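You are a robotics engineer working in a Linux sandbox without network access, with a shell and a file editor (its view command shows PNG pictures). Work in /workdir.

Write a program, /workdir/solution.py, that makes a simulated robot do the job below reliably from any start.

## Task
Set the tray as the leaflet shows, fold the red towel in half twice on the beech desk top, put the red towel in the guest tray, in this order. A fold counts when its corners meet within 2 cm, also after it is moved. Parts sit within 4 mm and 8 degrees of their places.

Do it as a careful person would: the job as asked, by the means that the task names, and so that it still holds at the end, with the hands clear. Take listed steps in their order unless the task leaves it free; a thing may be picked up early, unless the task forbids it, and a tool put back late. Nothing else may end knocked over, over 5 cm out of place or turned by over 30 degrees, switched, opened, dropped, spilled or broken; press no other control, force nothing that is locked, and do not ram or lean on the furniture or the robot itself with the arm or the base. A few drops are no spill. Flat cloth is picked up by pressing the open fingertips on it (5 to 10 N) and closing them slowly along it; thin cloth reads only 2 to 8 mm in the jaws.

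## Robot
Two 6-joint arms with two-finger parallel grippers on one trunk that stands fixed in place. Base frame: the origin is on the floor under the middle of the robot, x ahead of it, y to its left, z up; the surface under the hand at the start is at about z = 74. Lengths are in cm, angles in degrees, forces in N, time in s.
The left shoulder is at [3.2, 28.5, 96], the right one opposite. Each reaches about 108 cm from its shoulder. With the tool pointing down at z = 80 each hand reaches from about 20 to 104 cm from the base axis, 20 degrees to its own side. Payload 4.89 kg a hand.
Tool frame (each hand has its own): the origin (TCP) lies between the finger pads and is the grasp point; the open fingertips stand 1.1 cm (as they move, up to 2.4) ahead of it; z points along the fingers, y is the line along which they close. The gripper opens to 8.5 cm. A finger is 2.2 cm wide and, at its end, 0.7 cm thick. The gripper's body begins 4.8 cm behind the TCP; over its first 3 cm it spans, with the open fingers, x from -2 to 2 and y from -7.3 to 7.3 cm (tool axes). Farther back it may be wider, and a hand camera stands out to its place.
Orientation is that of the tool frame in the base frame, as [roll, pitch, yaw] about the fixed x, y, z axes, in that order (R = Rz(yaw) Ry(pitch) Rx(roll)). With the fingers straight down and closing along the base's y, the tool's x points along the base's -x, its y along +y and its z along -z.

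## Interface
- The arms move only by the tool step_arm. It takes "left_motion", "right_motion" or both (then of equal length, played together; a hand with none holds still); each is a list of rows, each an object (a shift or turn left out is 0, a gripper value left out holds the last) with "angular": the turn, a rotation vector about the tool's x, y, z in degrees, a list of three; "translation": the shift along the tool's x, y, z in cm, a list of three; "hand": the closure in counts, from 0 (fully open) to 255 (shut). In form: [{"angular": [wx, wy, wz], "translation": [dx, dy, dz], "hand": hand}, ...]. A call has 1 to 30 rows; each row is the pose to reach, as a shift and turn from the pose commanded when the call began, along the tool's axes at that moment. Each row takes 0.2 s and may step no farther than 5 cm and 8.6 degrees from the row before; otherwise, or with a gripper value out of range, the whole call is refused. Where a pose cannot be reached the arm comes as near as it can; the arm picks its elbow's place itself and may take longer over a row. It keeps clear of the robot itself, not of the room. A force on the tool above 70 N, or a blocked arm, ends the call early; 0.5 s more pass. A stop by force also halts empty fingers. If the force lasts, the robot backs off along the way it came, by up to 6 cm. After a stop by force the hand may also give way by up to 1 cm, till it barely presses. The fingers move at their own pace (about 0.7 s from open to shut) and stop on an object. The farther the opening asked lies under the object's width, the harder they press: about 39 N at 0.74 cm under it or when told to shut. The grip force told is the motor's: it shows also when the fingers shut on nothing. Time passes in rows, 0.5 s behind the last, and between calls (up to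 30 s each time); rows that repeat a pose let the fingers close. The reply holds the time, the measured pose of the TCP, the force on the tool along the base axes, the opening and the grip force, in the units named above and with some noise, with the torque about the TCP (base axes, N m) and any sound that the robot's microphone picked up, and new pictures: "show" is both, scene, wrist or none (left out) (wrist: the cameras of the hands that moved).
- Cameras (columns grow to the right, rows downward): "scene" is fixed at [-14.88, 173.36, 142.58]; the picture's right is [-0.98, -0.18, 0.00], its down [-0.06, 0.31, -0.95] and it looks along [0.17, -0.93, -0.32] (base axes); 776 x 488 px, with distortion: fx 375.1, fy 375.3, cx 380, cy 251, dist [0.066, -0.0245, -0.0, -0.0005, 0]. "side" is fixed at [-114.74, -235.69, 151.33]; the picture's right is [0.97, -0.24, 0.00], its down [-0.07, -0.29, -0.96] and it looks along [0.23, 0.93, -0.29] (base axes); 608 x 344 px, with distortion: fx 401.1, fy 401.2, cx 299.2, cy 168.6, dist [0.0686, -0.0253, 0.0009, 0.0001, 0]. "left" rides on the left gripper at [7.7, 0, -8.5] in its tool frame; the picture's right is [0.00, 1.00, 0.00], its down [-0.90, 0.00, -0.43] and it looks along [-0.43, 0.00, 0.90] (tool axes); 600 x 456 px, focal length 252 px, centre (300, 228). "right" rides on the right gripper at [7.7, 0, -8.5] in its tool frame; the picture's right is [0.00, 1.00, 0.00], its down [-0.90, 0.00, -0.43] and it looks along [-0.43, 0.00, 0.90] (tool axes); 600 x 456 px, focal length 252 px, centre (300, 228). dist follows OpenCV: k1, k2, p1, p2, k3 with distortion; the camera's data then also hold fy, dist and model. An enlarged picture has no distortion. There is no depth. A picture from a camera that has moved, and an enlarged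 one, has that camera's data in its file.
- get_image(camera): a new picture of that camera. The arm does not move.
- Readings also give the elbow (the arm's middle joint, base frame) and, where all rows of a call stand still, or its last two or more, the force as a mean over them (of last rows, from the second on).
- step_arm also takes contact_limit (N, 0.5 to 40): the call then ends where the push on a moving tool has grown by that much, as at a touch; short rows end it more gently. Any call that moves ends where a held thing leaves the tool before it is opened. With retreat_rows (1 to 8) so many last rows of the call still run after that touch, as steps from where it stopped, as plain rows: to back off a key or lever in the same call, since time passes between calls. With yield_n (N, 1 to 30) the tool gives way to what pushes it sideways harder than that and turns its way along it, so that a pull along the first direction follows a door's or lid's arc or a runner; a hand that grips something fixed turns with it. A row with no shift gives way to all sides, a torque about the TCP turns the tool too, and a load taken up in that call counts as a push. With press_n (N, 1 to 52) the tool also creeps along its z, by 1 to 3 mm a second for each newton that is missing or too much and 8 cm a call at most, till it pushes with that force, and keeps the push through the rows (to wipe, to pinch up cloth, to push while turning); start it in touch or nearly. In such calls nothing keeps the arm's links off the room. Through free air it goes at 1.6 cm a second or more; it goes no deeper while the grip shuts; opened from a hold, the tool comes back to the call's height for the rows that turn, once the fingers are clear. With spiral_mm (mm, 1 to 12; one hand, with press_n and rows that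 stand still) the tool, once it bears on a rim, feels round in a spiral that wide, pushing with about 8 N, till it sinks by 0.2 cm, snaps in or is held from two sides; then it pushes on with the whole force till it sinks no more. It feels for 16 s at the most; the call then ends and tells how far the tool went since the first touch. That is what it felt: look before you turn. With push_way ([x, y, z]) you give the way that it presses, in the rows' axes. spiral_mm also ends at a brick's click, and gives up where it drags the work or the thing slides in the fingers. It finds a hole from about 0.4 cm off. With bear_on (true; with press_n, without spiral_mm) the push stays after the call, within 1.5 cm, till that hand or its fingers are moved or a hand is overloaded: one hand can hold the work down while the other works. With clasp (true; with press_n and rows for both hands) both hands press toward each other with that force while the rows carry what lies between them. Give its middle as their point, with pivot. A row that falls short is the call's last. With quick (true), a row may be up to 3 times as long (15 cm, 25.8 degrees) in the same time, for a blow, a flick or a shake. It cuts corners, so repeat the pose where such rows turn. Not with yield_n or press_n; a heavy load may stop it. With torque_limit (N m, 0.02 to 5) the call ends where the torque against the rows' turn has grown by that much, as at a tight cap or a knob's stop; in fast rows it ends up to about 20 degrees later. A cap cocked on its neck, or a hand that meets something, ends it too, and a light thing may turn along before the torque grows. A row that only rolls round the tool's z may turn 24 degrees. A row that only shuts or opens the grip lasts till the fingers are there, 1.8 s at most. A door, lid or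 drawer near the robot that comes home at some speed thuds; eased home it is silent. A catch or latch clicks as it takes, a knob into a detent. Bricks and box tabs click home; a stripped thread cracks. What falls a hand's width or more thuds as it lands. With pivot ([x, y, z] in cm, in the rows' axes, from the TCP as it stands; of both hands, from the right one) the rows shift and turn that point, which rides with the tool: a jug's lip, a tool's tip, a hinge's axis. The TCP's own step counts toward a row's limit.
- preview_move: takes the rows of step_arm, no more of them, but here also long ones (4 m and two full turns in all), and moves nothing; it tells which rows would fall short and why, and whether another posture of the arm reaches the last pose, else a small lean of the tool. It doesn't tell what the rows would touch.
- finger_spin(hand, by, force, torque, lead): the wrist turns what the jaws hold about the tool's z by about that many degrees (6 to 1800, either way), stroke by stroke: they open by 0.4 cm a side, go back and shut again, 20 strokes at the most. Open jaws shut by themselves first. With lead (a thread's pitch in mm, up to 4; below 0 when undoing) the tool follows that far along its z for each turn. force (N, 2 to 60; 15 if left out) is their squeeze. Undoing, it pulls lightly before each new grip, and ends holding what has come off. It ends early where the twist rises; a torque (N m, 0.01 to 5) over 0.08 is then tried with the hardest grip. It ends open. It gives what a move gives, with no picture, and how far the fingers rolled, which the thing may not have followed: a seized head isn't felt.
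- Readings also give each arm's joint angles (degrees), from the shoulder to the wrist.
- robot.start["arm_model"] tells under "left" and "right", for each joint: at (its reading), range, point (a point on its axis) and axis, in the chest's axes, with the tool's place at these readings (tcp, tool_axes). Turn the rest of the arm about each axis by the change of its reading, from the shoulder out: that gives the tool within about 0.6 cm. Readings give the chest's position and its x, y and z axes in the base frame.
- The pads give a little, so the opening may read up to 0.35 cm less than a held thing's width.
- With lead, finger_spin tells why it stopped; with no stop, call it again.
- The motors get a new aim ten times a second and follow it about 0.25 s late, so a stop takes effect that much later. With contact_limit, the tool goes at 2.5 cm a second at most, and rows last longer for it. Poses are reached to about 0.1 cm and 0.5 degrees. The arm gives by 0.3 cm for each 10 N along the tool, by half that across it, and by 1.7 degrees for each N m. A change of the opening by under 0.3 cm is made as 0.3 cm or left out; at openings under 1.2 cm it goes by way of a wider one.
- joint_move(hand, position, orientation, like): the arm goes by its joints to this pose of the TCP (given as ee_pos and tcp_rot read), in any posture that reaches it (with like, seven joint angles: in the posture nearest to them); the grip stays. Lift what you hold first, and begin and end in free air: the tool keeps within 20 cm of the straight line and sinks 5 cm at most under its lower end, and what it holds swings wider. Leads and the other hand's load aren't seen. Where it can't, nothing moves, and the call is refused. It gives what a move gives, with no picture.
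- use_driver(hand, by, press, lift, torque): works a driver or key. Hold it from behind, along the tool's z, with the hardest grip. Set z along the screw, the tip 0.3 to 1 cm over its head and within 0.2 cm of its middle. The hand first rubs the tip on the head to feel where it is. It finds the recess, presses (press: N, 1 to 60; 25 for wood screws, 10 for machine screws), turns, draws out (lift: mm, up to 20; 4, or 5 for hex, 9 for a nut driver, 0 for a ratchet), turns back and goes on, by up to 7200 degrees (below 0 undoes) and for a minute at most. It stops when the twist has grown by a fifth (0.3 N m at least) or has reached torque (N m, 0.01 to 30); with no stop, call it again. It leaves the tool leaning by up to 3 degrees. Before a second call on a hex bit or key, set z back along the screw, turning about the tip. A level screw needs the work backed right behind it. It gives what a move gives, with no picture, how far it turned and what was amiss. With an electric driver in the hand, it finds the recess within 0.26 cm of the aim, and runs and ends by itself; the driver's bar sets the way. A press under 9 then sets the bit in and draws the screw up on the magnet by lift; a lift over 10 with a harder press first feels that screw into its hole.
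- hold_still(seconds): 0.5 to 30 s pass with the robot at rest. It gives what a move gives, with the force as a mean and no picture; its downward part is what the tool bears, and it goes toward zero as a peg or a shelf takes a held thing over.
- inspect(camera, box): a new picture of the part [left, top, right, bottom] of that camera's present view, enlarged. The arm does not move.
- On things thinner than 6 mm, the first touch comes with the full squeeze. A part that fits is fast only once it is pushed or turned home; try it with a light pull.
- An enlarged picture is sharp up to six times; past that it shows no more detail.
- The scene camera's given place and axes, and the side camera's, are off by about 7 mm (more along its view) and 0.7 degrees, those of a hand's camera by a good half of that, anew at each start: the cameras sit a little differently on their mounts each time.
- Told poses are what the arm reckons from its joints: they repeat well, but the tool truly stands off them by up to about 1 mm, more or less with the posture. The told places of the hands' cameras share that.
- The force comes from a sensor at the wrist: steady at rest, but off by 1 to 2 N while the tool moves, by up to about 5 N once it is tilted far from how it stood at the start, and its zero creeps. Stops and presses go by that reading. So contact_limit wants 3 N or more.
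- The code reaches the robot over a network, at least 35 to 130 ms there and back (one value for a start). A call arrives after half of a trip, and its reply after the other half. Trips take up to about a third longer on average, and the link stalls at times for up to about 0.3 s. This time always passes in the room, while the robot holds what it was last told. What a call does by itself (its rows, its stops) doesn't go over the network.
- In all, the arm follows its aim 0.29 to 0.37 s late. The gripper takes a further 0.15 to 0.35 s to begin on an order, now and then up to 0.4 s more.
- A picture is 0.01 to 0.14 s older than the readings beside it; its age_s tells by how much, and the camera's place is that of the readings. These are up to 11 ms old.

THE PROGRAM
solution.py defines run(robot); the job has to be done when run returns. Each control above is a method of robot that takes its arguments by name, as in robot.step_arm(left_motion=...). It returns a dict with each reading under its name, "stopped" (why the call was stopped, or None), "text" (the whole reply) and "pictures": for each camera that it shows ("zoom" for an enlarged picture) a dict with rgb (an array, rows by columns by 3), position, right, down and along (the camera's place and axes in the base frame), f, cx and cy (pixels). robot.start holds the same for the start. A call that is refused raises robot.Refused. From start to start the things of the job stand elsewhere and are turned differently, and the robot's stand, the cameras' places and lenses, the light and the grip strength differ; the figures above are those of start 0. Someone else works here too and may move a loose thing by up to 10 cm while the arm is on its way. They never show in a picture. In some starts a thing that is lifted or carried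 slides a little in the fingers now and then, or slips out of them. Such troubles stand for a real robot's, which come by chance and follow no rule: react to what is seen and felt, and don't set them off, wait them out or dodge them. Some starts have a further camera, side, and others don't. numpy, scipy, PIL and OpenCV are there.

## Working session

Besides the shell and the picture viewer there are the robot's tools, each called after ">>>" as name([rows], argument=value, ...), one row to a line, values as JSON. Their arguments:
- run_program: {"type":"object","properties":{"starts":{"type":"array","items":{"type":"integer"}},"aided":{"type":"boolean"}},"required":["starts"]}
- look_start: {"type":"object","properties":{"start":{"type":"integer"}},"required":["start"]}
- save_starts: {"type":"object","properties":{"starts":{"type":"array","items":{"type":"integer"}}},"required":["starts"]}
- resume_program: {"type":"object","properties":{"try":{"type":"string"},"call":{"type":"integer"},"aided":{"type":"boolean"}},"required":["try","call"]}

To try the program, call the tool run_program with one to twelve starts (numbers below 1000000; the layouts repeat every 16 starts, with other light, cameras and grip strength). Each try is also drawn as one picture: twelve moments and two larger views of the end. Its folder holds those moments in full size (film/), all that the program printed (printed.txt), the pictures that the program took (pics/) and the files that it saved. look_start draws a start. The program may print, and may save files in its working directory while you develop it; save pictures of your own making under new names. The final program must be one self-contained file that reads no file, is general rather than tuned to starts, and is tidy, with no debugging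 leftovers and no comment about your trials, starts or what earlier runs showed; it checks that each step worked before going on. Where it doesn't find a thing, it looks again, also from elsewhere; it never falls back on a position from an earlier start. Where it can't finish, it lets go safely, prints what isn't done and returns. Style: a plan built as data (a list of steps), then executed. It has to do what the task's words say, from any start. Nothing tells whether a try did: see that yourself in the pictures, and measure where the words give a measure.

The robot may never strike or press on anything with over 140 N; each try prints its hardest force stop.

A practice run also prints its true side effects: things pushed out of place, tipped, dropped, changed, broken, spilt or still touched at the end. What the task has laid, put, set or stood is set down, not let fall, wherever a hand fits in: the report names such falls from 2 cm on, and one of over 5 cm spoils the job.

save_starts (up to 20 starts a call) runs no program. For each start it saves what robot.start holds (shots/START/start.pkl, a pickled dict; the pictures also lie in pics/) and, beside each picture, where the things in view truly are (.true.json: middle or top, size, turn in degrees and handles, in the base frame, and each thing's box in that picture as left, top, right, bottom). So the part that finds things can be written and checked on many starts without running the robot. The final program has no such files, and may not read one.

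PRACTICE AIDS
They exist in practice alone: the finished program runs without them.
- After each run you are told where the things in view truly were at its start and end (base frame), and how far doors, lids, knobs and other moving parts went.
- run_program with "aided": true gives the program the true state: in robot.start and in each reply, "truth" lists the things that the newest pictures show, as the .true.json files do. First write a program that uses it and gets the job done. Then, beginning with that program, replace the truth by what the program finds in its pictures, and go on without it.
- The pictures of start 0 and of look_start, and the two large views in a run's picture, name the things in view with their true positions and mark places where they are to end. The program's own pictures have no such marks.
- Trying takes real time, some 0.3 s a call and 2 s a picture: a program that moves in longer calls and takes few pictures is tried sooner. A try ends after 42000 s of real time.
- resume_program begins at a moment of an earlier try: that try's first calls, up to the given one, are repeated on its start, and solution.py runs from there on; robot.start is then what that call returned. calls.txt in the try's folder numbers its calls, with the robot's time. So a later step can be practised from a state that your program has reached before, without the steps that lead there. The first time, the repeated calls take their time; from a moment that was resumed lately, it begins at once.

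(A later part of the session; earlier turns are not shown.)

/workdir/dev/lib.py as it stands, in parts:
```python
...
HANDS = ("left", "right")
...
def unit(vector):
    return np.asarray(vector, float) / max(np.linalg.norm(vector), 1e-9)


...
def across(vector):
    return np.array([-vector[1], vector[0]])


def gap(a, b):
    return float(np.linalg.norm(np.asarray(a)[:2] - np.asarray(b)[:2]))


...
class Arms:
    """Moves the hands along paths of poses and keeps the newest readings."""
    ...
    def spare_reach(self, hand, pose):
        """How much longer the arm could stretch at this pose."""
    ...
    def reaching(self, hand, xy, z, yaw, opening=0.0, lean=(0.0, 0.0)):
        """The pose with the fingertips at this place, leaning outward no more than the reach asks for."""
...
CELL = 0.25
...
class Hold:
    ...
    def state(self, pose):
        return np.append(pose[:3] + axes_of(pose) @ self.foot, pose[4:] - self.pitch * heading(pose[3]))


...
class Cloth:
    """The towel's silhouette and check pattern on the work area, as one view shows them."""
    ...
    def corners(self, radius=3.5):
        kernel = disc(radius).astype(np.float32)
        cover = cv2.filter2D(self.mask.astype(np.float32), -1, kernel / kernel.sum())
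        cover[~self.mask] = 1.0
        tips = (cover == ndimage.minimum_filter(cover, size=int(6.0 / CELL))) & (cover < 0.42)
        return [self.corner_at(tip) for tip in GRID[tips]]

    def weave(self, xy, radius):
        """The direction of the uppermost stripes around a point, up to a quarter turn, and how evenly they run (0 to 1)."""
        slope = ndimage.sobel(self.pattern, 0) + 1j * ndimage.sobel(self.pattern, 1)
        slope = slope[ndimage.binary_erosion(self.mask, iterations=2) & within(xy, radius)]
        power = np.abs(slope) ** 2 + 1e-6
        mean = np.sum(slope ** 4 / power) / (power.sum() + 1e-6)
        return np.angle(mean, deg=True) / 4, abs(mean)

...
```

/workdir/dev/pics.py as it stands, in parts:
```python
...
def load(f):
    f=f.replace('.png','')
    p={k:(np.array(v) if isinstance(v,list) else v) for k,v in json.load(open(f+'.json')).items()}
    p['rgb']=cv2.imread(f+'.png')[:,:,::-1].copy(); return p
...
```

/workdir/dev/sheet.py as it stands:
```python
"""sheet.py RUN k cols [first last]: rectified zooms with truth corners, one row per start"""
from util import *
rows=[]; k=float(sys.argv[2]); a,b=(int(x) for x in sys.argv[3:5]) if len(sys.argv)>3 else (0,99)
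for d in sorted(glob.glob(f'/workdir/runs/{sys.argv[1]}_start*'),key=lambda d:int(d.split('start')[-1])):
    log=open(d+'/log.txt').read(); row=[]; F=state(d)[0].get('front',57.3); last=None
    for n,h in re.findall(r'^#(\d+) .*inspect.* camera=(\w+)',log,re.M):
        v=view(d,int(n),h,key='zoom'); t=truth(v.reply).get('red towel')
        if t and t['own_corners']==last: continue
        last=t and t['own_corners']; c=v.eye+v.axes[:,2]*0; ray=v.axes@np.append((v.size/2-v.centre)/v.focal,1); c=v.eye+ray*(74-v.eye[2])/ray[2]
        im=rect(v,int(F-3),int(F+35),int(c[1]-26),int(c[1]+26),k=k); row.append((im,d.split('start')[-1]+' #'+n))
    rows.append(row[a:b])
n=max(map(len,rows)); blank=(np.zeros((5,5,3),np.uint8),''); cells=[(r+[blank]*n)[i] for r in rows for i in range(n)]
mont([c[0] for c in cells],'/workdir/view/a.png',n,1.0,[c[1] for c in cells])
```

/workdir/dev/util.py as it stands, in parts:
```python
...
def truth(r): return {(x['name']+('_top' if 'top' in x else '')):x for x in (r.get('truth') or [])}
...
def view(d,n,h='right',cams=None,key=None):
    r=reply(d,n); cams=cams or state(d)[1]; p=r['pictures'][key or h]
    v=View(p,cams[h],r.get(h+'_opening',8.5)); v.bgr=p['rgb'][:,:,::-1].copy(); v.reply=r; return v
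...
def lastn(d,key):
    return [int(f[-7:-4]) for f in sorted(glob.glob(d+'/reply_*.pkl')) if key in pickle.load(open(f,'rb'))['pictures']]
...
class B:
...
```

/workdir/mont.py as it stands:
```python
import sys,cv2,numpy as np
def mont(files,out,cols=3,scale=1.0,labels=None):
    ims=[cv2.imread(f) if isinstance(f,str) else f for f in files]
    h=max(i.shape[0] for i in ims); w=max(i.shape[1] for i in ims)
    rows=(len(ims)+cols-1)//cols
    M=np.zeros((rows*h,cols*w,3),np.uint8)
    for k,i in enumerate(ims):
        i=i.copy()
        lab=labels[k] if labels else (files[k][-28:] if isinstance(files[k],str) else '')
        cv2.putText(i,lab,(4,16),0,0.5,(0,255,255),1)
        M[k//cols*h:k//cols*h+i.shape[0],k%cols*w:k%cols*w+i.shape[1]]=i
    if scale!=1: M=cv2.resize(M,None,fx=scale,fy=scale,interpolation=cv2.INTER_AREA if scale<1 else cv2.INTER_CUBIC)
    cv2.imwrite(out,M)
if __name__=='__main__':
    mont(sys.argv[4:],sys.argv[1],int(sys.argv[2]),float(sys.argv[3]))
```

```bash
cd /workdir && for s in 33 37 47; do echo == $s; grep -E -B1 "^STEP|TRAY DONE" runs/013_start$s/log.txt | grep -E "^#|STEP|TRAY" | cut -c1-40 | tr '\n' '|'; echo; tail -4 runs/013_start$s/log.txt | grep "^#" | cut -c1-40; grep TRUTH runs/013_start$s/log.txt | uniq | tail -5; done; which gcc cc g++; python3 -c "import mujoco" ; python3 -c "import numba"
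```

```text
== 33
TRAY DONE|#56 411s step_arm t=132.8 | r3 [92.07, -|STEP spread_towel|#87 1319s step_arm t=230.0 | l5 [84.71, |STEP fold_lengthwise|#98 1606s step_arm t=260.1 | l5 [75.21, |STEP fold_across|#108 2069s step_arm t=290.9 | r5 [80.92,|STEP stow_towel|
#120 2662s inspect camera=right box=[181
   TRUTH [[80.4, -5.4, 74.1], [61.0, -20.9, 75.6], [81.2, 10.7, 74.1], [59.5, 25.6, 75.6]] pairs 24.9 26.4 all 46.52
   TRUTH [[62.0, -18.0, 74.1], [88.7, -15.7, 75.0], [88.3, 20.9, 75.2], [61.3, 21.7, 74.2]] pairs 26.8 27.0 all 46.97
   TRUTH [[63.4, -18.1, 74.1], [70.8, -13.2, 74.1], [63.2, 20.9, 74.1], [63.1, 21.6, 74.4]] pairs 8.9 0.8 all 39.70
   TRUTH [[72.4, -10.5, 74.1], [61.6, -9.5, 74.1], [65.3, -13.1, 74.1], [65.7, -14.6, 74.2]] pairs 10.8 1.6 all 10.85
   TRUTH [[66.4, -52.9, 74.6], [62.6, -49.7, 74.6], [66.4, -52.4, 75.6], [65.9, -52.5, 75.8]] pairs 5.0 0.5 all 4.97
== 37
TRAY DONE|#54 381s step_arm t=135.2 | r3 [92.11, -|STEP spread_towel|#85 1544s step_arm t=231.6 | l5 [84.75, |STEP fold_lengthwise|#96 1965s step_arm t=263.3 | l5 [75.26, |STEP fold_across|#106 2459s step_arm t=297.4 | r5 [80.17,|STEP stow_towel|
#118 2965s inspect camera=right box=[183
   TRUTH [[61.4, 22.2, 74.1], [76.6, 14.4, 74.7], [60.1, -14.1, 74.1], [74.0, -6.8, 74.6]] pairs 17.1 15.7 all 36.32
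   TRUTH [[85.9, 19.7, 74.1], [64.3, 21.5, 74.1], [61.8, -17.2, 74.3], [88.3, -17.1, 74.1]] pairs 21.7 26.5 all 45.45
   TRUTH [[63.5, 21.6, 74.1], [63.2, 21.2, 74.1], [63.2, -17.7, 74.4], [63.7, -17.9, 74.1]] pairs 0.5 0.6 all 39.50
   TRUTH [[60.6, -8.0, 74.1], [62.1, -9.1, 74.2], [71.9, -12.6, 74.1], [63.1, -10.5, 74.2]] pairs 1.9 9.0 all 12.20
   TRUTH [[62.9, -45.7, 75.3], [64.7, -44.4, 75.1], [67.4, -49.8, 74.8], [65.5, -49.0, 74.9]] pairs 2.2 2.1 all 6.11
== 47
TRAY DONE|#58 425s step_arm t=140.8 | r3 [95.85, -|STEP spread_towel|#91 1375s step_arm t=237.3 | l5 [89.8, 2|STEP fold_lengthwise|#102 1759s step_arm t=268.6 | l5 [80.29,|STEP fold_across|#112 2250s step_arm t=301.1 | r5 [85.2, |STEP stow_towel|
   TRUTH [[85.0, -2.1, 74.3], [65.4, -15.1, 74.9], [85.7, 15.3, 74.1], [65.0, 30.3, 75.0]] pairs 23.5 25.6 all 45.40
   TRUTH [[70.4, -16.3, 74.1], [90.3, -13.9, 74.1], [93.1, 23.2, 74.8], [65.8, 22.9, 74.2]] pairs 20.0 27.3 all 45.56
   TRUTH [[67.7, -15.0, 74.1], [71.0, -16.0, 74.1], [68.6, 23.6, 74.1], [68.1, 24.2, 74.3]] pairs 3.4 0.8 all 40.30
   TRUTH [[69.2, -9.1, 74.1], [66.5, -3.9, 74.1], [68.9, -8.7, 74.2], [68.9, -9.5, 74.6]] pairs 5.9 0.9 all 6.11
   TRUTH [[67.2, -38.7, 75.0], [66.6, -35.3, 75.9], [69.2, -36.5, 74.8], [70.7, -37.6, 75.2]] pairs 3.6 1.9 all 4.75which: no gcc in (/usr/local/sbin:/usr/local/bin:/usr/sbin:/usr/bin:/sbin:/bin)
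which: no cc in (/usr/local/sbin:/usr/local/bin:/usr/sbin:/usr/bin:/sbin:/bin)
which: no g++ in (/usr/local/sbin:/usr/local/bin:/usr/sbin:/usr/bin:/sbin:/bin)
Traceback (most recent call last):
  File "<string>", line 1, in <module>
    import numba
ModuleNotFoundError: No module named 'numba'
```

```bash
cd /workdir/dev && python3 sheet.py 013 6 1 7 && python3 -c "
import cv2;print(cv2.imread('/workdir/view/a.png').shape)"
```

```text
(1368, 1872, 3)
```

View /workdir/view/a.png

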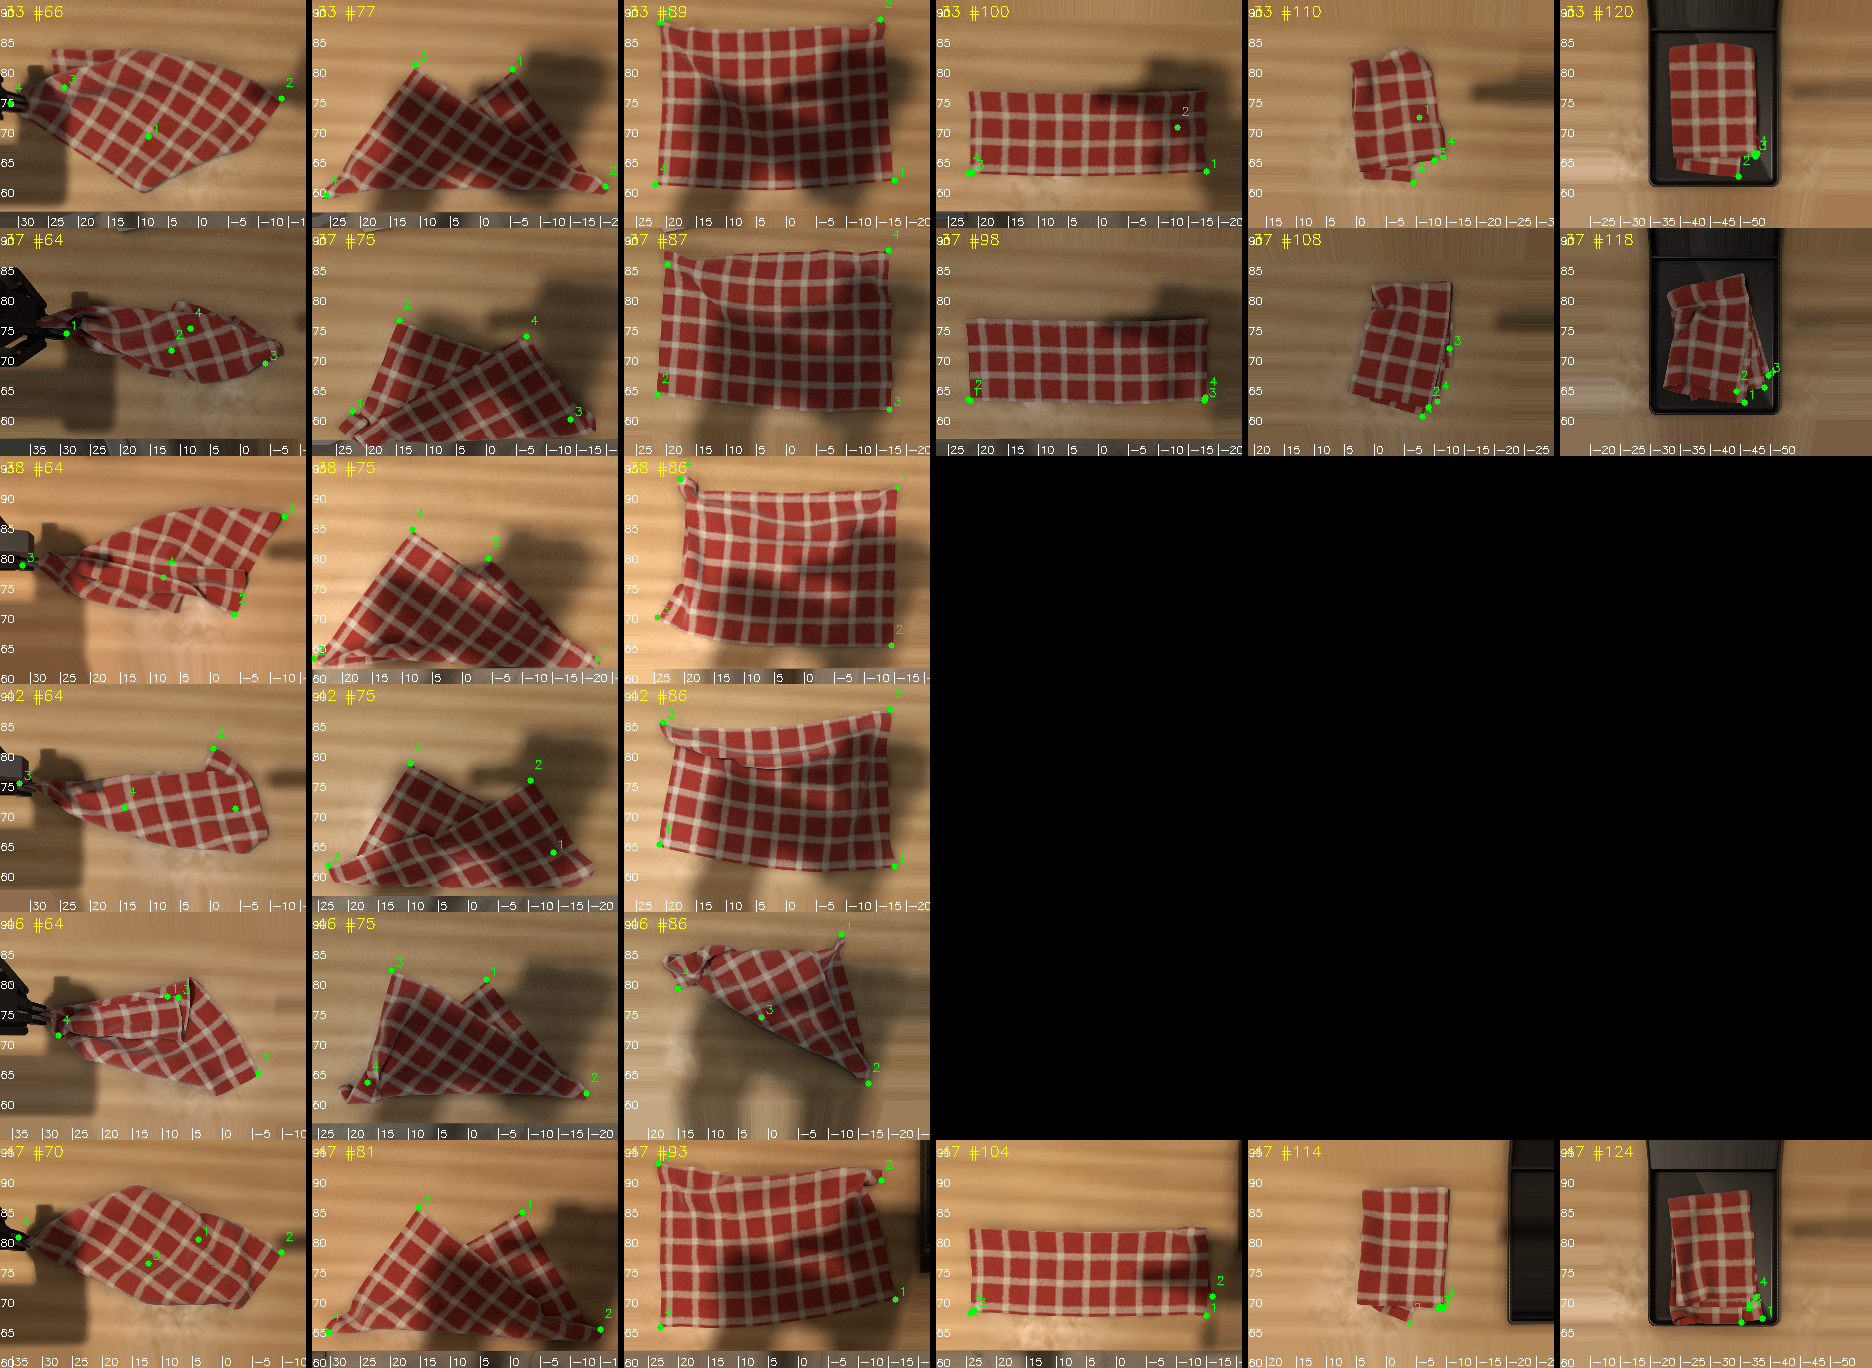

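```bash
cd /workdir && python3 -c "import mujoco; print(mujoco.__version__)"; python3 -c "
import pickle;r=pickle.load(open('runs/013_start37/reply_096.pkl','rb'));print([t for t in r['truth'] if 'towel' in t['name']])"
```

```text
3.10.0Traceback (most recent call last):
  File "<string>", line 2, in <module>
    import pickle;r=pickle.load(open('runs/013_start37/reply_096.pkl','rb'));print([t for t in r['truth'] if 'towel' in t['name']])
                                ~~~~^^^^^^^^^^^^^^^^^^^^^^^^^^^^^^^^^^^^^^^
FileNotFoundError: [Errno 2] No such file or directory: 'runs/013_start37/reply_096.pkl'
```

```bash
cd /workdir/dev && cat > t17.py <<'E'
from util import *
s=pickle.load(open('/workdir/shots/0/start.pkl','rb'))
for h in HANDS: print(h,s['arm_model'][h]['range'],s['arm_model'][h]['at'])
d='/workdir/runs/013_start37'
for f in sorted(glob.glob(d+'/reply_09*.pkl'))[:3]:
    r=pickle.load(open(f,'rb'))
    for h in HANDS: print(f[-7:],h,r[h+'_ee_pos'],r[h+'_tcp_rot'],r[h+'_joint angles'])
print([t for t in r['truth'] if 'towel' in t['name']])
class R: start=s
A=Arms(R)
for st in range(16):
    s=pickle.load(open(f'/workdir/shots/{st}/start.pkl','rb')); R.start=s; A=Arms(R)
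    import json
    T={}
    for f in glob.glob(f'/workdir/shots/{st}/pics/*.true.json'):
        j=json.load(open(f)); j=j if isinstance(j,list) else j.get('things',j)
        for x in j: T[x['name']]=x
    t=[v for k,v in T.items() if 'tray' in k][0]; c=np.array(t.get('middle',t.get('top')))
    l=[v for k,v in T.items() if 'leaf' in k]
    out=[]
    for xy in ((c[0]-5.6-7.7,c[1]+4.8),(c[0]-5.6,c[1]+4.5),(c[0]-5.6-7.7,c[1]-4.5)):
        p=A.reaching('left',xy,76,-45); out.append((round(np.linalg.norm(p[4:])),round(A.spare_reach('left',p),1)))
    print(st,c,out,[(x.get('middle'),x.get('size')) for x in l][:1])
E
python3 t17.py
```

```text
left [[-170.0, 170.0], [-95.0, 112.0], [0.0, 0.0], [2.0, 164.0], [-66.0, 273.0], [-170.0, 170.0], [-175.0, 175.0]] [11.8, 3.54, 0.0, 100.15, 103.69, 90.03, 11.87]
right [[-170.0, 170.0], [-95.0, 112.0], [0.0, 0.0], [2.0, 164.0], [-66.0, 273.0], [-170.0, 170.0], [-175.0, 175.0]] [-8.28, 3.91, 0.0, 97.55, 101.44, 90.05, -8.36]
091.pkl left [77.72, 19.04, 79.19] [179.9, -0.2, 88.1] [7.6, 47.4, 0.0, 75.7, 123.2, 90.2, -84.3]
091.pkl right [75.5, -15.71, 79.17] [-180.0, -0.2, -92.0] [10.4, 46.2, 0.0, 77.9, 124.1, 90.2, -77.5]
092.pkl left [75.05, 19.2, 91.15] [-179.7, 0.2, 89.8] [7.6, 36.5, 0.0, 75.7, 111.9, 89.7, -82.7]
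092.pkl right [75.06, -15.18, 91.13] [179.9, 0.2, -90.6] [10.7, 38.2, 0.0, 72.9, 111.0, 89.8, -78.7]
093.pkl left [75.03, 20.45, 91.09] [-179.7, 0.3, 89.8] [6.5, 35.9, 0.0, 76.6, 112.3, 89.6, -83.7]
093.pkl right [74.99, -16.52, 91.17] [179.9, 0.3, -90.5] [9.7, 37.4, 0.0, 74.1, 111.5, 89.7, -79.8]
[{'name': 'red towel', 'centre': [75.0, 1.9, 83.1], 'corners': [[73.5, -17.6, 77.3], [75.9, -17.7, 76.8], [75.9, 21.5, 80.1], [74.5, 21.7, 85.2]], 'top_z': 90.4, 'own_corners': [[75.5, 21.2, 76.6], [75.4, 20.9, 76.7], [73.5, -17.6, 77.3], [75.9, -17.7, 76.8]], 'lies_open': 0.07}]Traceback (most recent call last):
  File "/workdir/dev/t17.py", line 21, in <module>
    for xy in ((c[0]-5.6-7.7,c[1]+4.8),(c[0]-5.6,c[1]+4.5),(c[0]-5.6-7.7,c[1]-4.5)):
                ~^^^
IndexError: too many indices for array: array is 0-dimensional, but 1 were indexed
```

```bash
cd /workdir/dev && python3 - <<'E'
import json,glob
for f in glob.glob('/workdir/shots/0/pics/*scene*.true.json'):
    j=json.load(open(f)); j=j if isinstance(j,list) else j.get('things',j)
    for x in j: print({k:v for k,v in x.items() if k not in('box',)})
E
```

```text
{'name': 'clay cup', 'centre': [91.3, -10.9, 77.6], 'size': [5.8, 5.8, 7.2], 'yaw': -79.0, 'tilt': 0, 'foot_top_z': [74.0, 81.2]}
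{'name': 'tea strainer', 'centre': [79.3, -21.7, 76.4], 'size': [5.8, 5.8, 4.9], 'yaw': -9.0, 'tilt': 0, 'foot_top_z': [74.0, 78.9]}
{'name': 'clay lid', 'centre': [60.8, -13.8, 75.5], 'size': [5.8, 5.8, 3.0], 'yaw': -113.0, 'tilt': 0, 'foot_top_z': [74.0, 77.0]}
{'name': 'sugar pot', 'centre': [68.9, -14.8, 76.8], 'size': [4.4, 4.4, 5.6], 'yaw': -89.0, 'tilt': 0, 'foot_top_z': [74.0, 79.6]}
{'name': 'red towel', 'centre': [72.8, 24.9, 75.5], 'corners': [[70.5, 12.8, 74.3], [89.0, 34.1, 74.1], [71.0, 42.4, 74.1], [62.6, 21.3, 74.1]], 'top_z': 81.7, 'own_corners': [[66.2, 23.9, 74.1], [69.5, 15.1, 74.1], [86.0, 35.8, 74.1], [71.0, 42.4, 74.1]], 'lies_open': 0.42}
{'name': 'beech desk top', 'top': [87.8, -6.0, 74.0], 'size': [119.0, 61.0], 'yaw': -90.0}
{'name': 'guest tray', 'top': [74.0, -40.5, 74.5], 'size': [19.8, 24.4], 'yaw': -90.0}
{'name': 'guest tray', 'centre': [79.6, -40.5, 75.0], 'size': [21.0, 37.0, 2.0], 'yaw': -90.0, 'tilt': 0, 'foot_top_z': [74.0, 76.0]}
```

```bash
cd /workdir/dev && cat > t17.py <<'E'
from util import *
import json
class R: pass
for st in range(16):
    s=pickle.load(open(f'/workdir/shots/{st}/start.pkl','rb')); R.start=s; A=Arms(R)
    T=[]
    for f in glob.glob(f'/workdir/shots/{st}/pics/*.true.json'):
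        j=json.load(open(f)); T+=j if isinstance(j,list) else j.get('things',j)
    c=np.array([x for x in T if 'tray' in x['name'] and 'top' in x][0]['top'])
    out=[]
    for xy in ((c[0]-7.7,c[1]+4.8),(c[0],c[1]+4.5),(c[0]-7.7,c[1]-4.5)):
        p=A.reaching('left',xy,76,-45); out.append((round(np.linalg.norm(p[4:])),round(A.spare_reach('left',p),1)))
    print(st,c,out)
E
python3 t17.py
```

```text
0 [ 74.  -40.5  74.5] [(18, np.float64(2.1)), (34, np.float64(2.4)), (44, np.float64(2.3))]
1 [ 74.  -45.5  74.5] [(30, np.float64(2.3)), (48, np.float64(1.4)), (48, np.float64(-1.3))]
2 [ 74.  -35.5  74.5] [(10, np.float64(2.6)), (22, np.float64(2.2)), (28, np.float64(2.3))]
3 [ 74.  -40.5  74.5] [(18, np.float64(2.0)), (34, np.float64(2.4)), (44, np.float64(2.2))]
4 [ 74.  -40.5  74.5] [(18, np.float64(2.1)), (34, np.float64(2.4)), (44, np.float64(2.3))]
5 [ 74.  -40.5  74.5] [(18, np.float64(2.1)), (34, np.float64(2.4)), (44, np.float64(2.3))]
6 [ 79.  -40.5  74.5] [(28, np.float64(2.6)), (48, np.float64(1.9)), (48, np.float64(-0.1))]
7 [ 74.  -35.5  74.5] [(10, np.float64(2.6)), (22, np.float64(2.2)), (28, np.float64(2.3))]
8 [ 74.  -35.5  74.5] [(10, np.float64(2.6)), (22, np.float64(2.2)), (28, np.float64(2.3))]
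9 [ 74.  -40.5  74.5] [(18, np.float64(2.0)), (34, np.float64(2.4)), (44, np.float64(2.2))]
10 [ 74.  -40.5  74.5] [(18, np.float64(2.1)), (34, np.float64(2.4)), (44, np.float64(2.3))]
11 [ 74.  -35.5  74.5] [(10, np.float64(2.6)), (22, np.float64(2.2)), (28, np.float64(2.3))]
12 [ 74.  -40.5  74.5] [(18, np.float64(2.1)), (34, np.float64(2.4)), (44, np.float64(2.3))]
13 [ 74.  -35.5  74.5] [(10, np.float64(2.6)), (22, np.float64(2.2)), (28, np.float64(2.3))]
14 [ 74.  -40.5  74.5] [(18, np.float64(2.1)), (34, np.float64(2.4)), (44, np.float64(2.2))]
15 [ 79.  -30.5  74.5] [(8, np.float64(2.1)), (22, np.float64(2.2)), (26, np.float64(2.5))]
```

```bash
cd /workdir && for s in 37 47; do python3 -c "
import pickle;print(pickle.load(open('runs/013_start$s/state.pkl','rb'))['desk'])"; grep -E "press_n|pinched|STEP" runs/013_start$s/log.txt | sed -n '/fold_lengthwise/,$p' | cut -c1-200; done; sed -n '/STEP fold_across/,$p' runs/013_start37/log.txt | grep -E "towel|pinch" | cut -c1-150; cat dev/t15.py
```

```text
73.959
STEP fold_lengthwise
#89 1599s step_arm t=240.8 | l5 [77.76, 19.04, 76.23] [-180.0, -0.3, 88.2] F[0.2, 0.8, 5.8] o5.04 | r5 [75.5, -15.64, 76.2] [180.0, -0.3, -92.6] F[0.4, 0.5, 7.7] o5.08 press_n=7.0
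#90 1725s step_arm t=248.4 | l5 [77.79, 19.0, 76.56] [179.8, -0.2, 88.1] F[-1.5, 0.0, 7.0] o0.35 | r5 [75.48, -15.63, 76.53] [-180.0, -0.3, -92.0] F[-2.0, -0.5, 8.0] o0.24 press_n=7.0
   pinched [0.24, 0.24]
STEP fold_across
#100 2010s step_arm t=271.7 | r5 [69.71, 1.9, 75.6] [-179.9, 0.1, -179.6] F[-1.8, -0.5, 6.4] o7.57 press_n=7.0
#101 2093s step_arm t=276.6 | r7 [69.85, 1.95, 76.59] [179.9, 0.4, -179.5] F[0.1, 0.1, 7.5] o1.23 press_n=7.0
   pinched [0.73]
STEP stow_towel
#110 2518s step_arm t=307.0 | r5 [79.88, -6.56, 75.8] [179.6, 0.0, -100.2] F[-1.0, 0.0, 7.4] o7.13 press_n=7.0
#111 2633s step_arm t=312.2 | r7 [79.89, -6.59, 76.69] [180.0, -0.1, -100.0] F[0.6, 0.2, 7.5] o0.48 press_n=7.0
   pinched [0.44]
74.06
STEP fold_lengthwise
#95 1409s step_arm t=246.5 | l5 [79.31, 21.48, 76.25] [179.9, -0.1, 95.1] F[-0.7, 0.3, 3.5] o5.02 | r5 [83.75, -11.29, 76.31] [-179.9, -0.2, -85.4] F[-0.4, -0.7, 6.9] o5.08 press_n=7.0
#96 1504s step_arm t=254.2 | l5 [79.35, 21.47, 76.58] [-180.0, -0.2, 95.1] F[-1.5, 0.7, 7.6] o0.49 | r5 [83.72, -11.31, 76.65] [180.0, 0.0, -85.6] F[0.1, -0.6, 6.2] o0.43 press_n=7.0
   pinched [0.23, 0.23]
STEP fold_across
#106 1803s step_arm t=277.2 | r5 [74.72, 4.57, 75.39] [179.9, 0.3, 179.2] F[-1.5, -1.1, 7.3] o8.42 press_n=7.0
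#107 1961s step_arm t=285.9 | r8 [74.76, 4.56, 76.69] [179.7, 0.3, 179.3] F[-0.1, 0.4, 7.4] o0.69 press_n=7.0
   pinched [0.33]
STEP stow_towel
#116 2298s step_arm t=310.3 | r5 [85.76, -3.32, 75.86] [179.7, 0.0, -94.2] F[-1.4, -0.7, 7.7] o7.19 press_n=7.0
#117 2496s step_arm t=318.6 | r7 [85.88, -3.3, 76.82] [-179.7, 0.1, -94.0] F[1.3, -0.2, 6.1] o0.82 press_n=7.0
   pinched [0.43]
      towel [[63.5, 21.6, 74.1], [63.2, 21.2, 74.1], [63.2, -17.7, 74.4], [63.7, -17.9, 74.1]] 0.51 75.4
   pinch at right [69.7  1.9] changed 0.05
      towel [[64.3, 19.3, 74.1], [64.0, 18.8, 74.1], [63.2, -13.8, 74.5], [63.6, -14.1, 74.1]] 0.42 79.2
   pinched [0.73]
      towel [[62.8, -8.7, 75.6], [62.0, -8.4, 77.6], [65.3, -14.1, 80.5], [63.8, -11.9, 78.2]] 0.11 97.5
      towel [[60.5, -8.0, 74.1], [62.0, -9.1, 74.2], [71.7, -12.6, 74.1], [62.9, -10.6, 74.2]] 0.26 77.0
STEP stow_towel
      towel [[60.6, -8.0, 74.1], [62.1, -9.1, 74.2], [71.9, -12.6, 74.1], [63.1, -10.5, 74.2]] 0.28 76.7
   pinch at right [79.9 -6.6] changed 0.05
      towel [[63.1, -7.7, 74.1], [65.9, -8.9, 74.4], [73.8, -12.7, 74.1], [65.3, -10.5, 74.2]] 0.22 80.0
   pinched [0.44]
      towel [[60.4, -46.0, 79.6], [61.6, -45.0, 81.9], [63.6, -50.4, 83.9], [60.4, -49.0, 82.1]] 0.09 97.8
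      towel [[62.9, -45.7, 75.4], [64.9, -44.4, 75.1], [67.4, -49.8, 74.7], [65.5, -49.0, 74.9]] 0.23 78.5
      towel [[62.9, -45.7, 75.3], [64.7, -44.4, 75.1], [67.4, -49.8, 74.8], [65.5, -49.0, 74.9]] 0.26 77.9
from util import *
for d in sorted(glob.glob('/workdir/runs/008_start*')):
    b=B(d); z=lastn(d,'zoom'); v=view(d,z[1]-1,'left'); t=time.time(); c=Cloth(b,v)
    X=b.places[BIG_RING][0]-17; print(d[-7:],'share %.2f'%c.share,c.is_whole(),truth(v.reply)['red towel']['own_corners'])
    print('   ',[(k.tip.tolist(),round(k.angle)) for k in c.corners()])
    print('  ->',[k.tip for k in c.top_edge(np.array([[X+10,25.],[X+10,-17]]))],time.time()-t)
for d,k,h,ht in (('008_start18',-1,'left',.2),('009_start18',0,'left',.4),('009_start18',1,'right',.9),('010_start18',0,'right',.9),('010_start18',1,'right',1.4),('009_start18',2,'right',1.4)):
    d='/workdir/runs/'+d; v=view(d,lastn(d,'zoom')[k]-1,h); c=Cloth(B(d),v,ht); x=c.box(); print(d[-11:],'share %.3f'%c.share,x.centre,x.size,bearing(x.axes[0]),x.misfit,truth(v.reply)['red towel']['own_corners'])
```

```bash
cd /workdir/dev && cat > t18.py <<'E'
from util import *
def striped(c,a,b):
    along=unit(b-a); inward=across(along); inward*=np.sign((c.points.mean(0)-a)@inward)
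    s,t=(c.points-a)@along,(c.points-a)@inward
    band=(s>2)&(s<gap(a,b)-9)&(t>0)&(t<7)&ndimage.binary_erosion(c.mask,iterations=2)[c.mask]
    v=c.pattern[c.mask][band]; v=v-v.mean(); s,t=s[band],t[band]
    best=max((abs(np.mean(v*np.exp(2j*np.pi*(t+k*s)/p)))/v.std(),p,k) for p in np.arange(3.4,4.9,.2) for k in np.arange(-.08,.081,.02))
    return np.round(best,2), round(float(np.sum(((c.points-a)@inward)<-1.5)*CELL**2))
S=[]
for d in sorted(glob.glob('/workdir/runs/008_start*')): S.append((d,lastn(d,'zoom')[1]-1))
for s,n in ((33,77),(37,75),(38,75),(42,75),(46,75),(47,81),(33,89),(37,87),(38,86),(42,86),(46,86),(47,93)): S.append((f'/workdir/runs/013_start{s}',n-1))
for d,n in S:
    b=B(d); v=view(d,n,'left'); c=Cloth(b,v); C=np.array(truth(v.reply)['red towel']['own_corners']); print(d[-11:],n,C[:,2])
    for p,q in itertools.permutations(c.corners(),2):
        if 31<gap(p.tip,q.tip)<44: print('    ',p.tip,round(p.angle),q.tip,round(q.angle),'%.1f'%gap(p.tip,q.tip),*striped(c,p.tip,q.tip),'%.2f'%c.weave(p.tip+3.5*p.inward,3.5)[1])
E
python3 t18.py
```

```text
008_start16 73 [74.2 74.3 74.4 74.1]
     [71.5  15.75] 110 [ 83.5 -15. ] 76 33.0 [ 0.16  4.8  -0.08] 53 0.62
     [71.5  15.75] 110 [ 89. -12.] 133 32.8 [ 0.42  4.4  -0.06] 136 0.62
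     [72.5  -8.75] 98 [82. 29.] 102 38.9 [0.14 4.8  0.06] 39 0.61
     [72.5  -8.75] 98 [86.5  27.25] 124 38.6 [0.15 4.4  0.08] 122 0.61
     [82. 29.] 102 [72.5  -8.75] 98 38.9 [ 0.07  3.4  -0.08] 39 0.27
     [82. 29.] 102 [ 89. -12.] 133 41.6 [0.06 4.   0.08] 80 0.27
     [ 83.5 -15. ] 76 [71.5  15.75] 110 33.0 [0.22 4.8  0.08] 53 0.37
     [ 83.5 -15. ] 76 [86.5  27.25] 124 42.4 [0.16 4.   0.  ] 107 0.37
     [86.5  27.25] 124 [72.5  -8.75] 98 38.6 [0.08 4.8  0.06] 122 0.25
     [86.5  27.25] 124 [ 83.5 -15. ] 76 42.4 [ 0.12  3.8  -0.02] 107 0.25
     [86.5  27.25] 124 [ 89. -12.] 133 39.3 [0.05 3.6  0.  ] 6 0.25
     [ 89. -12.] 133 [71.5  15.75] 110 32.8 [0.3  4.4  0.06] 136 0.27
     [ 89. -12.] 133 [82. 29.] 102 41.6 [0.09 4.   0.  ] 80 0.27
     [ 89. -12.] 133 [86.5  27.25] 124 39.3 [ 0.12  4.   -0.06] 6 0.27
008_start18 79 [75.1 74.1 74.1 74.6]
     [68.25 -4.25] 101 [83.5  29.25] 103 36.8 [0.21 4.8  0.02] 23 0.61
     [68.25 -4.25] 101 [89.   27.75] 110 38.1 [0.19 4.2  0.08] 104 0.61
     [72.25 17.75] 110 [ 88.5 -17. ] 66 38.4 [0.4 4.2 0. ] 154 0.61
     [83.5  29.25] 103 [68.25 -4.25] 101 36.8 [0.1 4.4 0. ] 23 0.30
     [ 88.5 -17. ] 66 [72.25 17.75] 110 38.4 [ 0.41  4.   -0.04] 154 0.44
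     [89.   27.75] 110 [68.25 -4.25] 101 38.1 [ 0.11  4.2  -0.08] 104 0.27
008_start21 73 [74.1 74.1 74.9 74.3]
     [70.5  14.75] 107 [ 85.75 -20.25] 84 38.2 [0.45 4.   0.  ] 48 0.61
     [71.75 -8.  ] 99 [88. 26.] 91 37.7 [0.1  4.8  0.08] 106 0.62
     [71.75 -8.  ] 99 [91.5  19.25] 144 33.7 [ 0.14  4.6  -0.02] 220 0.62
     [ 85.75 -20.25] 84 [70.5  14.75] 107 38.2 [ 0.35  4.   -0.02] 48 0.13
     [ 85.75 -20.25] 84 [91.5  19.25] 144 39.9 [ 0.05  4.8  -0.02] 9 0.13
     [88. 26.] 91 [71.75 -8.  ] 99 37.7 [ 0.06  3.4  -0.08] 106 0.43
     [91.5  19.25] 144 [71.75 -8.  ] 99 33.7 [0.06 3.6  0.06] 220 0.50
     [91.5  19.25] 144 [ 85.75 -20.25] 84 39.9 [ 0.04  4.8  -0.04] 9 0.50
008_start22 73 [74.5 74.1 75.1 76. ]
     [72.25 11.  ] 116 [ 90.  -18.5] 59 34.4 [ 0.4   4.4  -0.08] 5 0.56
     [78.5  -5.75] 97 [91.75 28.25] 67 36.5 [0.07 4.2  0.  ] 156 0.32
     [ 90.  -18.5] 59 [72.25 11.  ] 116 34.4 [0.41 4.6  0.08] 5 0.35
     [91.75 28.25] 67 [78.5  -5.75] 97 36.5 [0.06 4.8  0.02] 156 0.47
008_start27 73 [76.  74.1 74.1 74.1]
     [68.   -7.75] 96 [82.75 27.  ] 105 37.8 [ 0.23  4.8  -0.08] 5 0.64
     [68.   -7.75] 96 [90.25 23.5 ] 118 38.4 [0.19 4.4  0.08] 129 0.64
     [74.25 15.25] 111 [ 89.25 -20.25] 59 38.5 [0.46 4.2  0.  ] 190 0.61
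     [82.75 27.  ] 105 [68.   -7.75] 96 37.8 [0.15 4.8  0.  ] 5 0.49
     [ 89.25 -20.25] 59 [74.25 15.25] 111 38.5 [ 0.44  4.2  -0.04] 190 0.36
     [ 89.25 -20.25] 59 [90.25 23.5 ] 118 43.8 [0.04 4.2  0.04] 0 0.36
     [90.25 23.5 ] 118 [68.   -7.75] 96 38.4 [0.14 4.4  0.02] 129 0.16
     [90.25 23.5 ] 118 [ 89.25 -20.25] 59 43.8 [ 0.06  3.4  -0.04] 0 0.16
008_start29 83 [74.1 74.1 74.9 74.2]
     [70.75 15.5 ] 104 [ 85.  -15.5] 77 34.1 [ 0.34  4.2  -0.08] 42 0.63
     [71.75 -4.25] 103 [89.25 29.75] 80 38.2 [ 0.13  4.6  -0.08] 102 0.65
     [ 85.  -15.5] 77 [70.75 15.5 ] 104 34.1 [0.25 3.8  0.08] 42 0.20
     [89.25 29.75] 80 [71.75 -4.25] 103 38.2 [0.07 4.6  0.02] 102 0.54
013_start33 76 [74.1 75.6 74.1 75.6]
     [60. 26.] 60 [79.75 -5.5 ] 98 37.2 [0.06 3.4  0.08] 99 0.30
     [ 60.5  -21.25] 58 [80.5 11. ] 102 37.9 [ 0.37  4.   -0.04] 69 0.36
     [79.75 -5.5 ] 98 [60. 26.] 60 37.2 [0.15 4.   0.02] 99 0.56
     [80.5 11. ] 102 [ 60.5  -21.25] 58 37.9 [ 0.39  4.2  -0.02] 69 0.58
013_start37 74 [74.1 74.7 74.1 74.6]
     [54.25 19.75] 135 [ 58.25 -18.  ] 103 38.0 [0.11 4.4  0.  ] 0 0.36
     [54.25 19.75] 135 [73.75 -7.  ] 103 33.1 [ 0.29  4.4  -0.08] 219 0.36
     [ 58.25 -18.  ] 103 [54.25 19.75] 135 38.0 [ 0.11  3.8  -0.06] 0 0.37
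     [ 58.25 -18.  ] 103 [59.  24.5] 99 42.5 [ 0.04  4.2  -0.04] 60 0.37
     [ 58.25 -18.  ] 103 [76.5  14.25] 102 37.1 [0.09 3.4  0.04] 70 0.37
     [59.  24.5] 99 [ 58.25 -18.  ] 103 42.5 [0.07 4.   0.02] 60 0.39
     [59.  24.5] 99 [73.75 -7.  ] 103 34.8 [0.34 4.   0.04] 112 0.39
     [73.75 -7.  ] 103 [54.25 19.75] 135 33.1 [0.34 4.   0.08] 219 0.63
     [73.75 -7.  ] 103 [59.  24.5] 99 34.8 [ 0.41  4.2  -0.06] 112 0.63
     [76.5  14.25] 102 [ 58.25 -18.  ] 103 37.1 [0.16 4.6  0.08] 70 0.61
013_start38 74 [74.6 74.2 74.3 74.1]
     [ 61.5 -23. ] 74 [61.5 14. ] 149 37.0 [0.08 3.4  0.  ] 0 0.16
     [ 61.5 -23. ] 74 [84.    8.75] 107 38.9 [ 0.39  4.2  -0.02] 24 0.16
     [61.5 14. ] 149 [ 61.5 -23. ] 74 37.0 [0.09 3.4  0.02] 0 0.15
     [62.75 24.5 ] 91 [79.25 -4.75] 123 33.6 [ 0.07  4.8  -0.08] 132 0.10
     [79.25 -4.75] 123 [62.75 24.5 ] 91 33.6 [ 0.09  3.4  -0.04] 132 0.52
     [84.    8.75] 107 [ 61.5 -23. ] 74 38.9 [0.43 4.2  0.  ] 24 0.59
013_start42 74 [74.3 74.2 74.6 74.1]
     [ 60.75 -20.75] 101 [78.25  9.75] 105 35.2 [ 0.08  4.8  -0.06] 55 0.37
     [61.5  23.25] 79 [ 75.75 -10.25] 99 36.4 [ 0.35  3.6  -0.08] 98 0.61
     [ 75.75 -10.25] 99 [61.5  23.25] 79 36.4 [0.25 3.8  0.02] 98 0.66
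     [78.25  9.75] 105 [ 60.75 -20.75] 101 35.2 [ 0.2   4.6  -0.04] 55 0.61
013_start46 74 [74.1 75.1 74.2 74.1]
     [ 61.25 -20.  ] 62 [62.5  21.75] 78 41.8 [0.04 4.2  0.08] 5 0.49
     [ 61.25 -20.  ] 62 [82.  12.5] 90 38.6 [ 0.39  4.   -0.02] 55 0.49
     [62.5  21.75] 78 [ 61.25 -20.  ] 62 41.8 [ 0.09  4.4  -0.04] 5 0.30
     [82.  12.5] 90 [ 61.25 -20.  ] 62 38.6 [0.39 4.2  0.  ] 55 0.41
013_start47 80 [74.3 74.9 74.1 75. ]
     [ 65. -15.] 67 [85.25 15.5 ] 98 36.6 [0.28 4.2  0.02] 77 0.38
     [ 65.25 -15.  ] 69 [85.25 15.5 ] 98 36.5 [0.27 4.2  0.02] 75 0.38
     [65.25 30.75] 61 [84.5  -2.25] 96 38.2 [0.12 4.2  0.02] 98 0.24
     [ 65.5 -15. ] 70 [85.25 15.5 ] 98 36.3 [0.27 4.4  0.02] 73 0.38
     [84.5  -2.25] 96 [65.25 30.75] 61 38.2 [ 0.19  4.2  -0.02] 98 0.60
     [85.25 15.5 ] 98 [ 65. -15.] 67 36.6 [ 0.35  4.2  -0.08] 77 0.62
     [85.25 15.5 ] 98 [ 65.25 -15.  ] 69 36.5 [ 0.35  4.2  -0.08] 75 0.62
     [85.25 15.5 ] 98 [ 65.5 -15. ] 70 36.3 [ 0.35  4.2  -0.08] 73 0.62
013_start33 88 [74.1 75.  75.2 74.2]
     [61.75 21.5 ] 98 [ 62.5  -17.75] 96 39.3 [0.36 4.4  0.02] 2 0.61
     [ 62.5  -17.75] 96 [61.75 21.5 ] 98 39.3 [0.35 4.4  0.04] 2 0.63
     [88.25 21.  ] 74 [ 88.75 -16.  ] 72 37.0 [0.36 4.4  0.  ] 0 0.33
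     [ 88.75 -16.  ] 72 [88.25 21.  ] 74 37.0 [ 0.4   4.2  -0.06] 0 0.50
013_start37 86 [74.1 74.1 74.3 74.1]
     [ 61.75 -17.  ] 100 [64.25 21.25] 100 38.3 [0.34 4.8  0.02] 0 0.60
     [64.25 21.25] 100 [ 61.75 -17.  ] 100 38.3 [0.33 4.8  0.04] 0 0.68
     [ 87.75 -17.  ] 92 [88.25 19.75] 80 36.8 [ 0.45  3.8  -0.02] 0 0.36
     [ 88.   -16.75] 92 [88.25 19.75] 80 36.5 [0.45 3.8  0.  ] 0 0.36
     [88.25 19.75] 80 [ 87.75 -17.  ] 92 36.8 [ 0.4   4.   -0.06] 0 0.21
     [88.25 19.75] 80 [ 88.   -16.75] 92 36.5 [ 0.4   4.   -0.06] 0 0.21
013_start38 85 [74.7 74.1 74.1 75.4]
     [ 65.5  -14.25] 105 [70.   24.25] 96 38.8 [0.4  4.4  0.08] 20 0.63
     [ 65.75 -14.5 ] 105 [70.   24.25] 96 39.0 [0.4  4.4  0.08] 23 0.63
     [70.   24.25] 96 [ 65.5  -14.25] 105 38.8 [ 0.39  4.2  -0.04] 20 0.24
     [70.   24.25] 96 [ 65.75 -14.5 ] 105 39.0 [ 0.38  4.2  -0.04] 23 0.24
     [ 91.5  -15.25] 84 [93. 21.] 64 36.3 [ 0.32  3.8  -0.08] 0 0.41
     [93. 21.] 64 [ 91.5  -15.25] 84 36.3 [0.3  4.8  0.08] 0 0.12
013_start42 85 [74.4 74.1 75.  74.4]
     [ 61.75 -18.  ] 86 [65.25 21.25] 107 39.4 [0.3  4.6  0.04] 11 0.65
     [65.25 21.25] 107 [ 61.75 -18.  ] 86 39.4 [0.35 4.6  0.06] 11 0.61
     [85.25 21.  ] 58 [ 87.25 -17.25] 91 38.3 [ 0.21  4.4  -0.08] 0 0.42
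     [85.25 21.  ] 58 [ 87.5 -17. ] 90 38.1 [ 0.21  4.4  -0.08] 0 0.42
     [ 87.25 -17.25] 91 [85.25 21.  ] 58 38.3 [ 0.23  4.4  -0.08] 0 0.39
     [ 87.5 -17. ] 90 [85.25 21.  ] 58 38.1 [ 0.24  4.4  -0.08] 0 0.39
013_start46 85 [74.1 75.  74.1 74.1]
     [ 63.5  -16.75] 60 [79.25 14.5 ] 121 35.0 [0.11 4.8  0.02] 0 0.36
     [ 63.5  -16.75] 60 [84.  17.5] 83 39.9 [0.09 4.8  0.08] 2 0.36
     [79.25 14.5 ] 121 [ 63.5  -16.75] 60 35.0 [0.12 4.2  0.02] 0 0.25
     [84.  17.5] 83 [ 63.5  -16.75] 60 39.9 [ 0.09  4.8  -0.08] 2 0.21
013_start47 92 [74.1 74.1 74.8 74.2]
     [64.75 15.  ] 147 [ 70.75 -15.5 ] 96 31.1 [0.44 4.2  0.06] 0 0.62
     [64.75 15.  ] 147 [ 91.75 -13.5 ] 76 39.3 [ 0.06  4.8  -0.08] 264 0.62
     [66.25 23.25] 98 [ 70.75 -15.5 ] 96 39.0 [0.32 4.6  0.04] 9 0.60
     [ 70.75 -15.5 ] 96 [64.75 15.  ] 147 31.1 [0.46 4.2  0.  ] 0 0.61
     [ 70.75 -15.5 ] 96 [66.25 23.25] 98 39.0 [0.33 4.6  0.04] 9 0.61
     [ 70.75 -15.5 ] 96 [73.25 23.75] 153 39.3 [0.11 4.8  0.02] 136 0.61
     [73.25 23.75] 153 [ 70.75 -15.5 ] 96 39.3 [ 0.25  4.2  -0.08] 136 0.61
     [73.25 23.75] 153 [ 91.75 -13.5 ] 76 41.6 [0.05 4.2  0.  ] 277 0.61
     [ 91.75 -13.5 ] 76 [64.75 15.  ] 147 39.3 [0.03 3.4  0.04] 264 0.31
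     [ 91.75 -13.5 ] 76 [73.25 23.75] 153 41.6 [0.1  4.4  0.08] 277 0.31
     [ 91.75 -13.5 ] 76 [93.25 23.25] 73 36.8 [ 0.25  4.8  -0.08] 0 0.31
     [93.25 23.25] 73 [ 91.75 -13.5 ] 76 36.8 [0.34 4.6  0.08] 0 0.37
```

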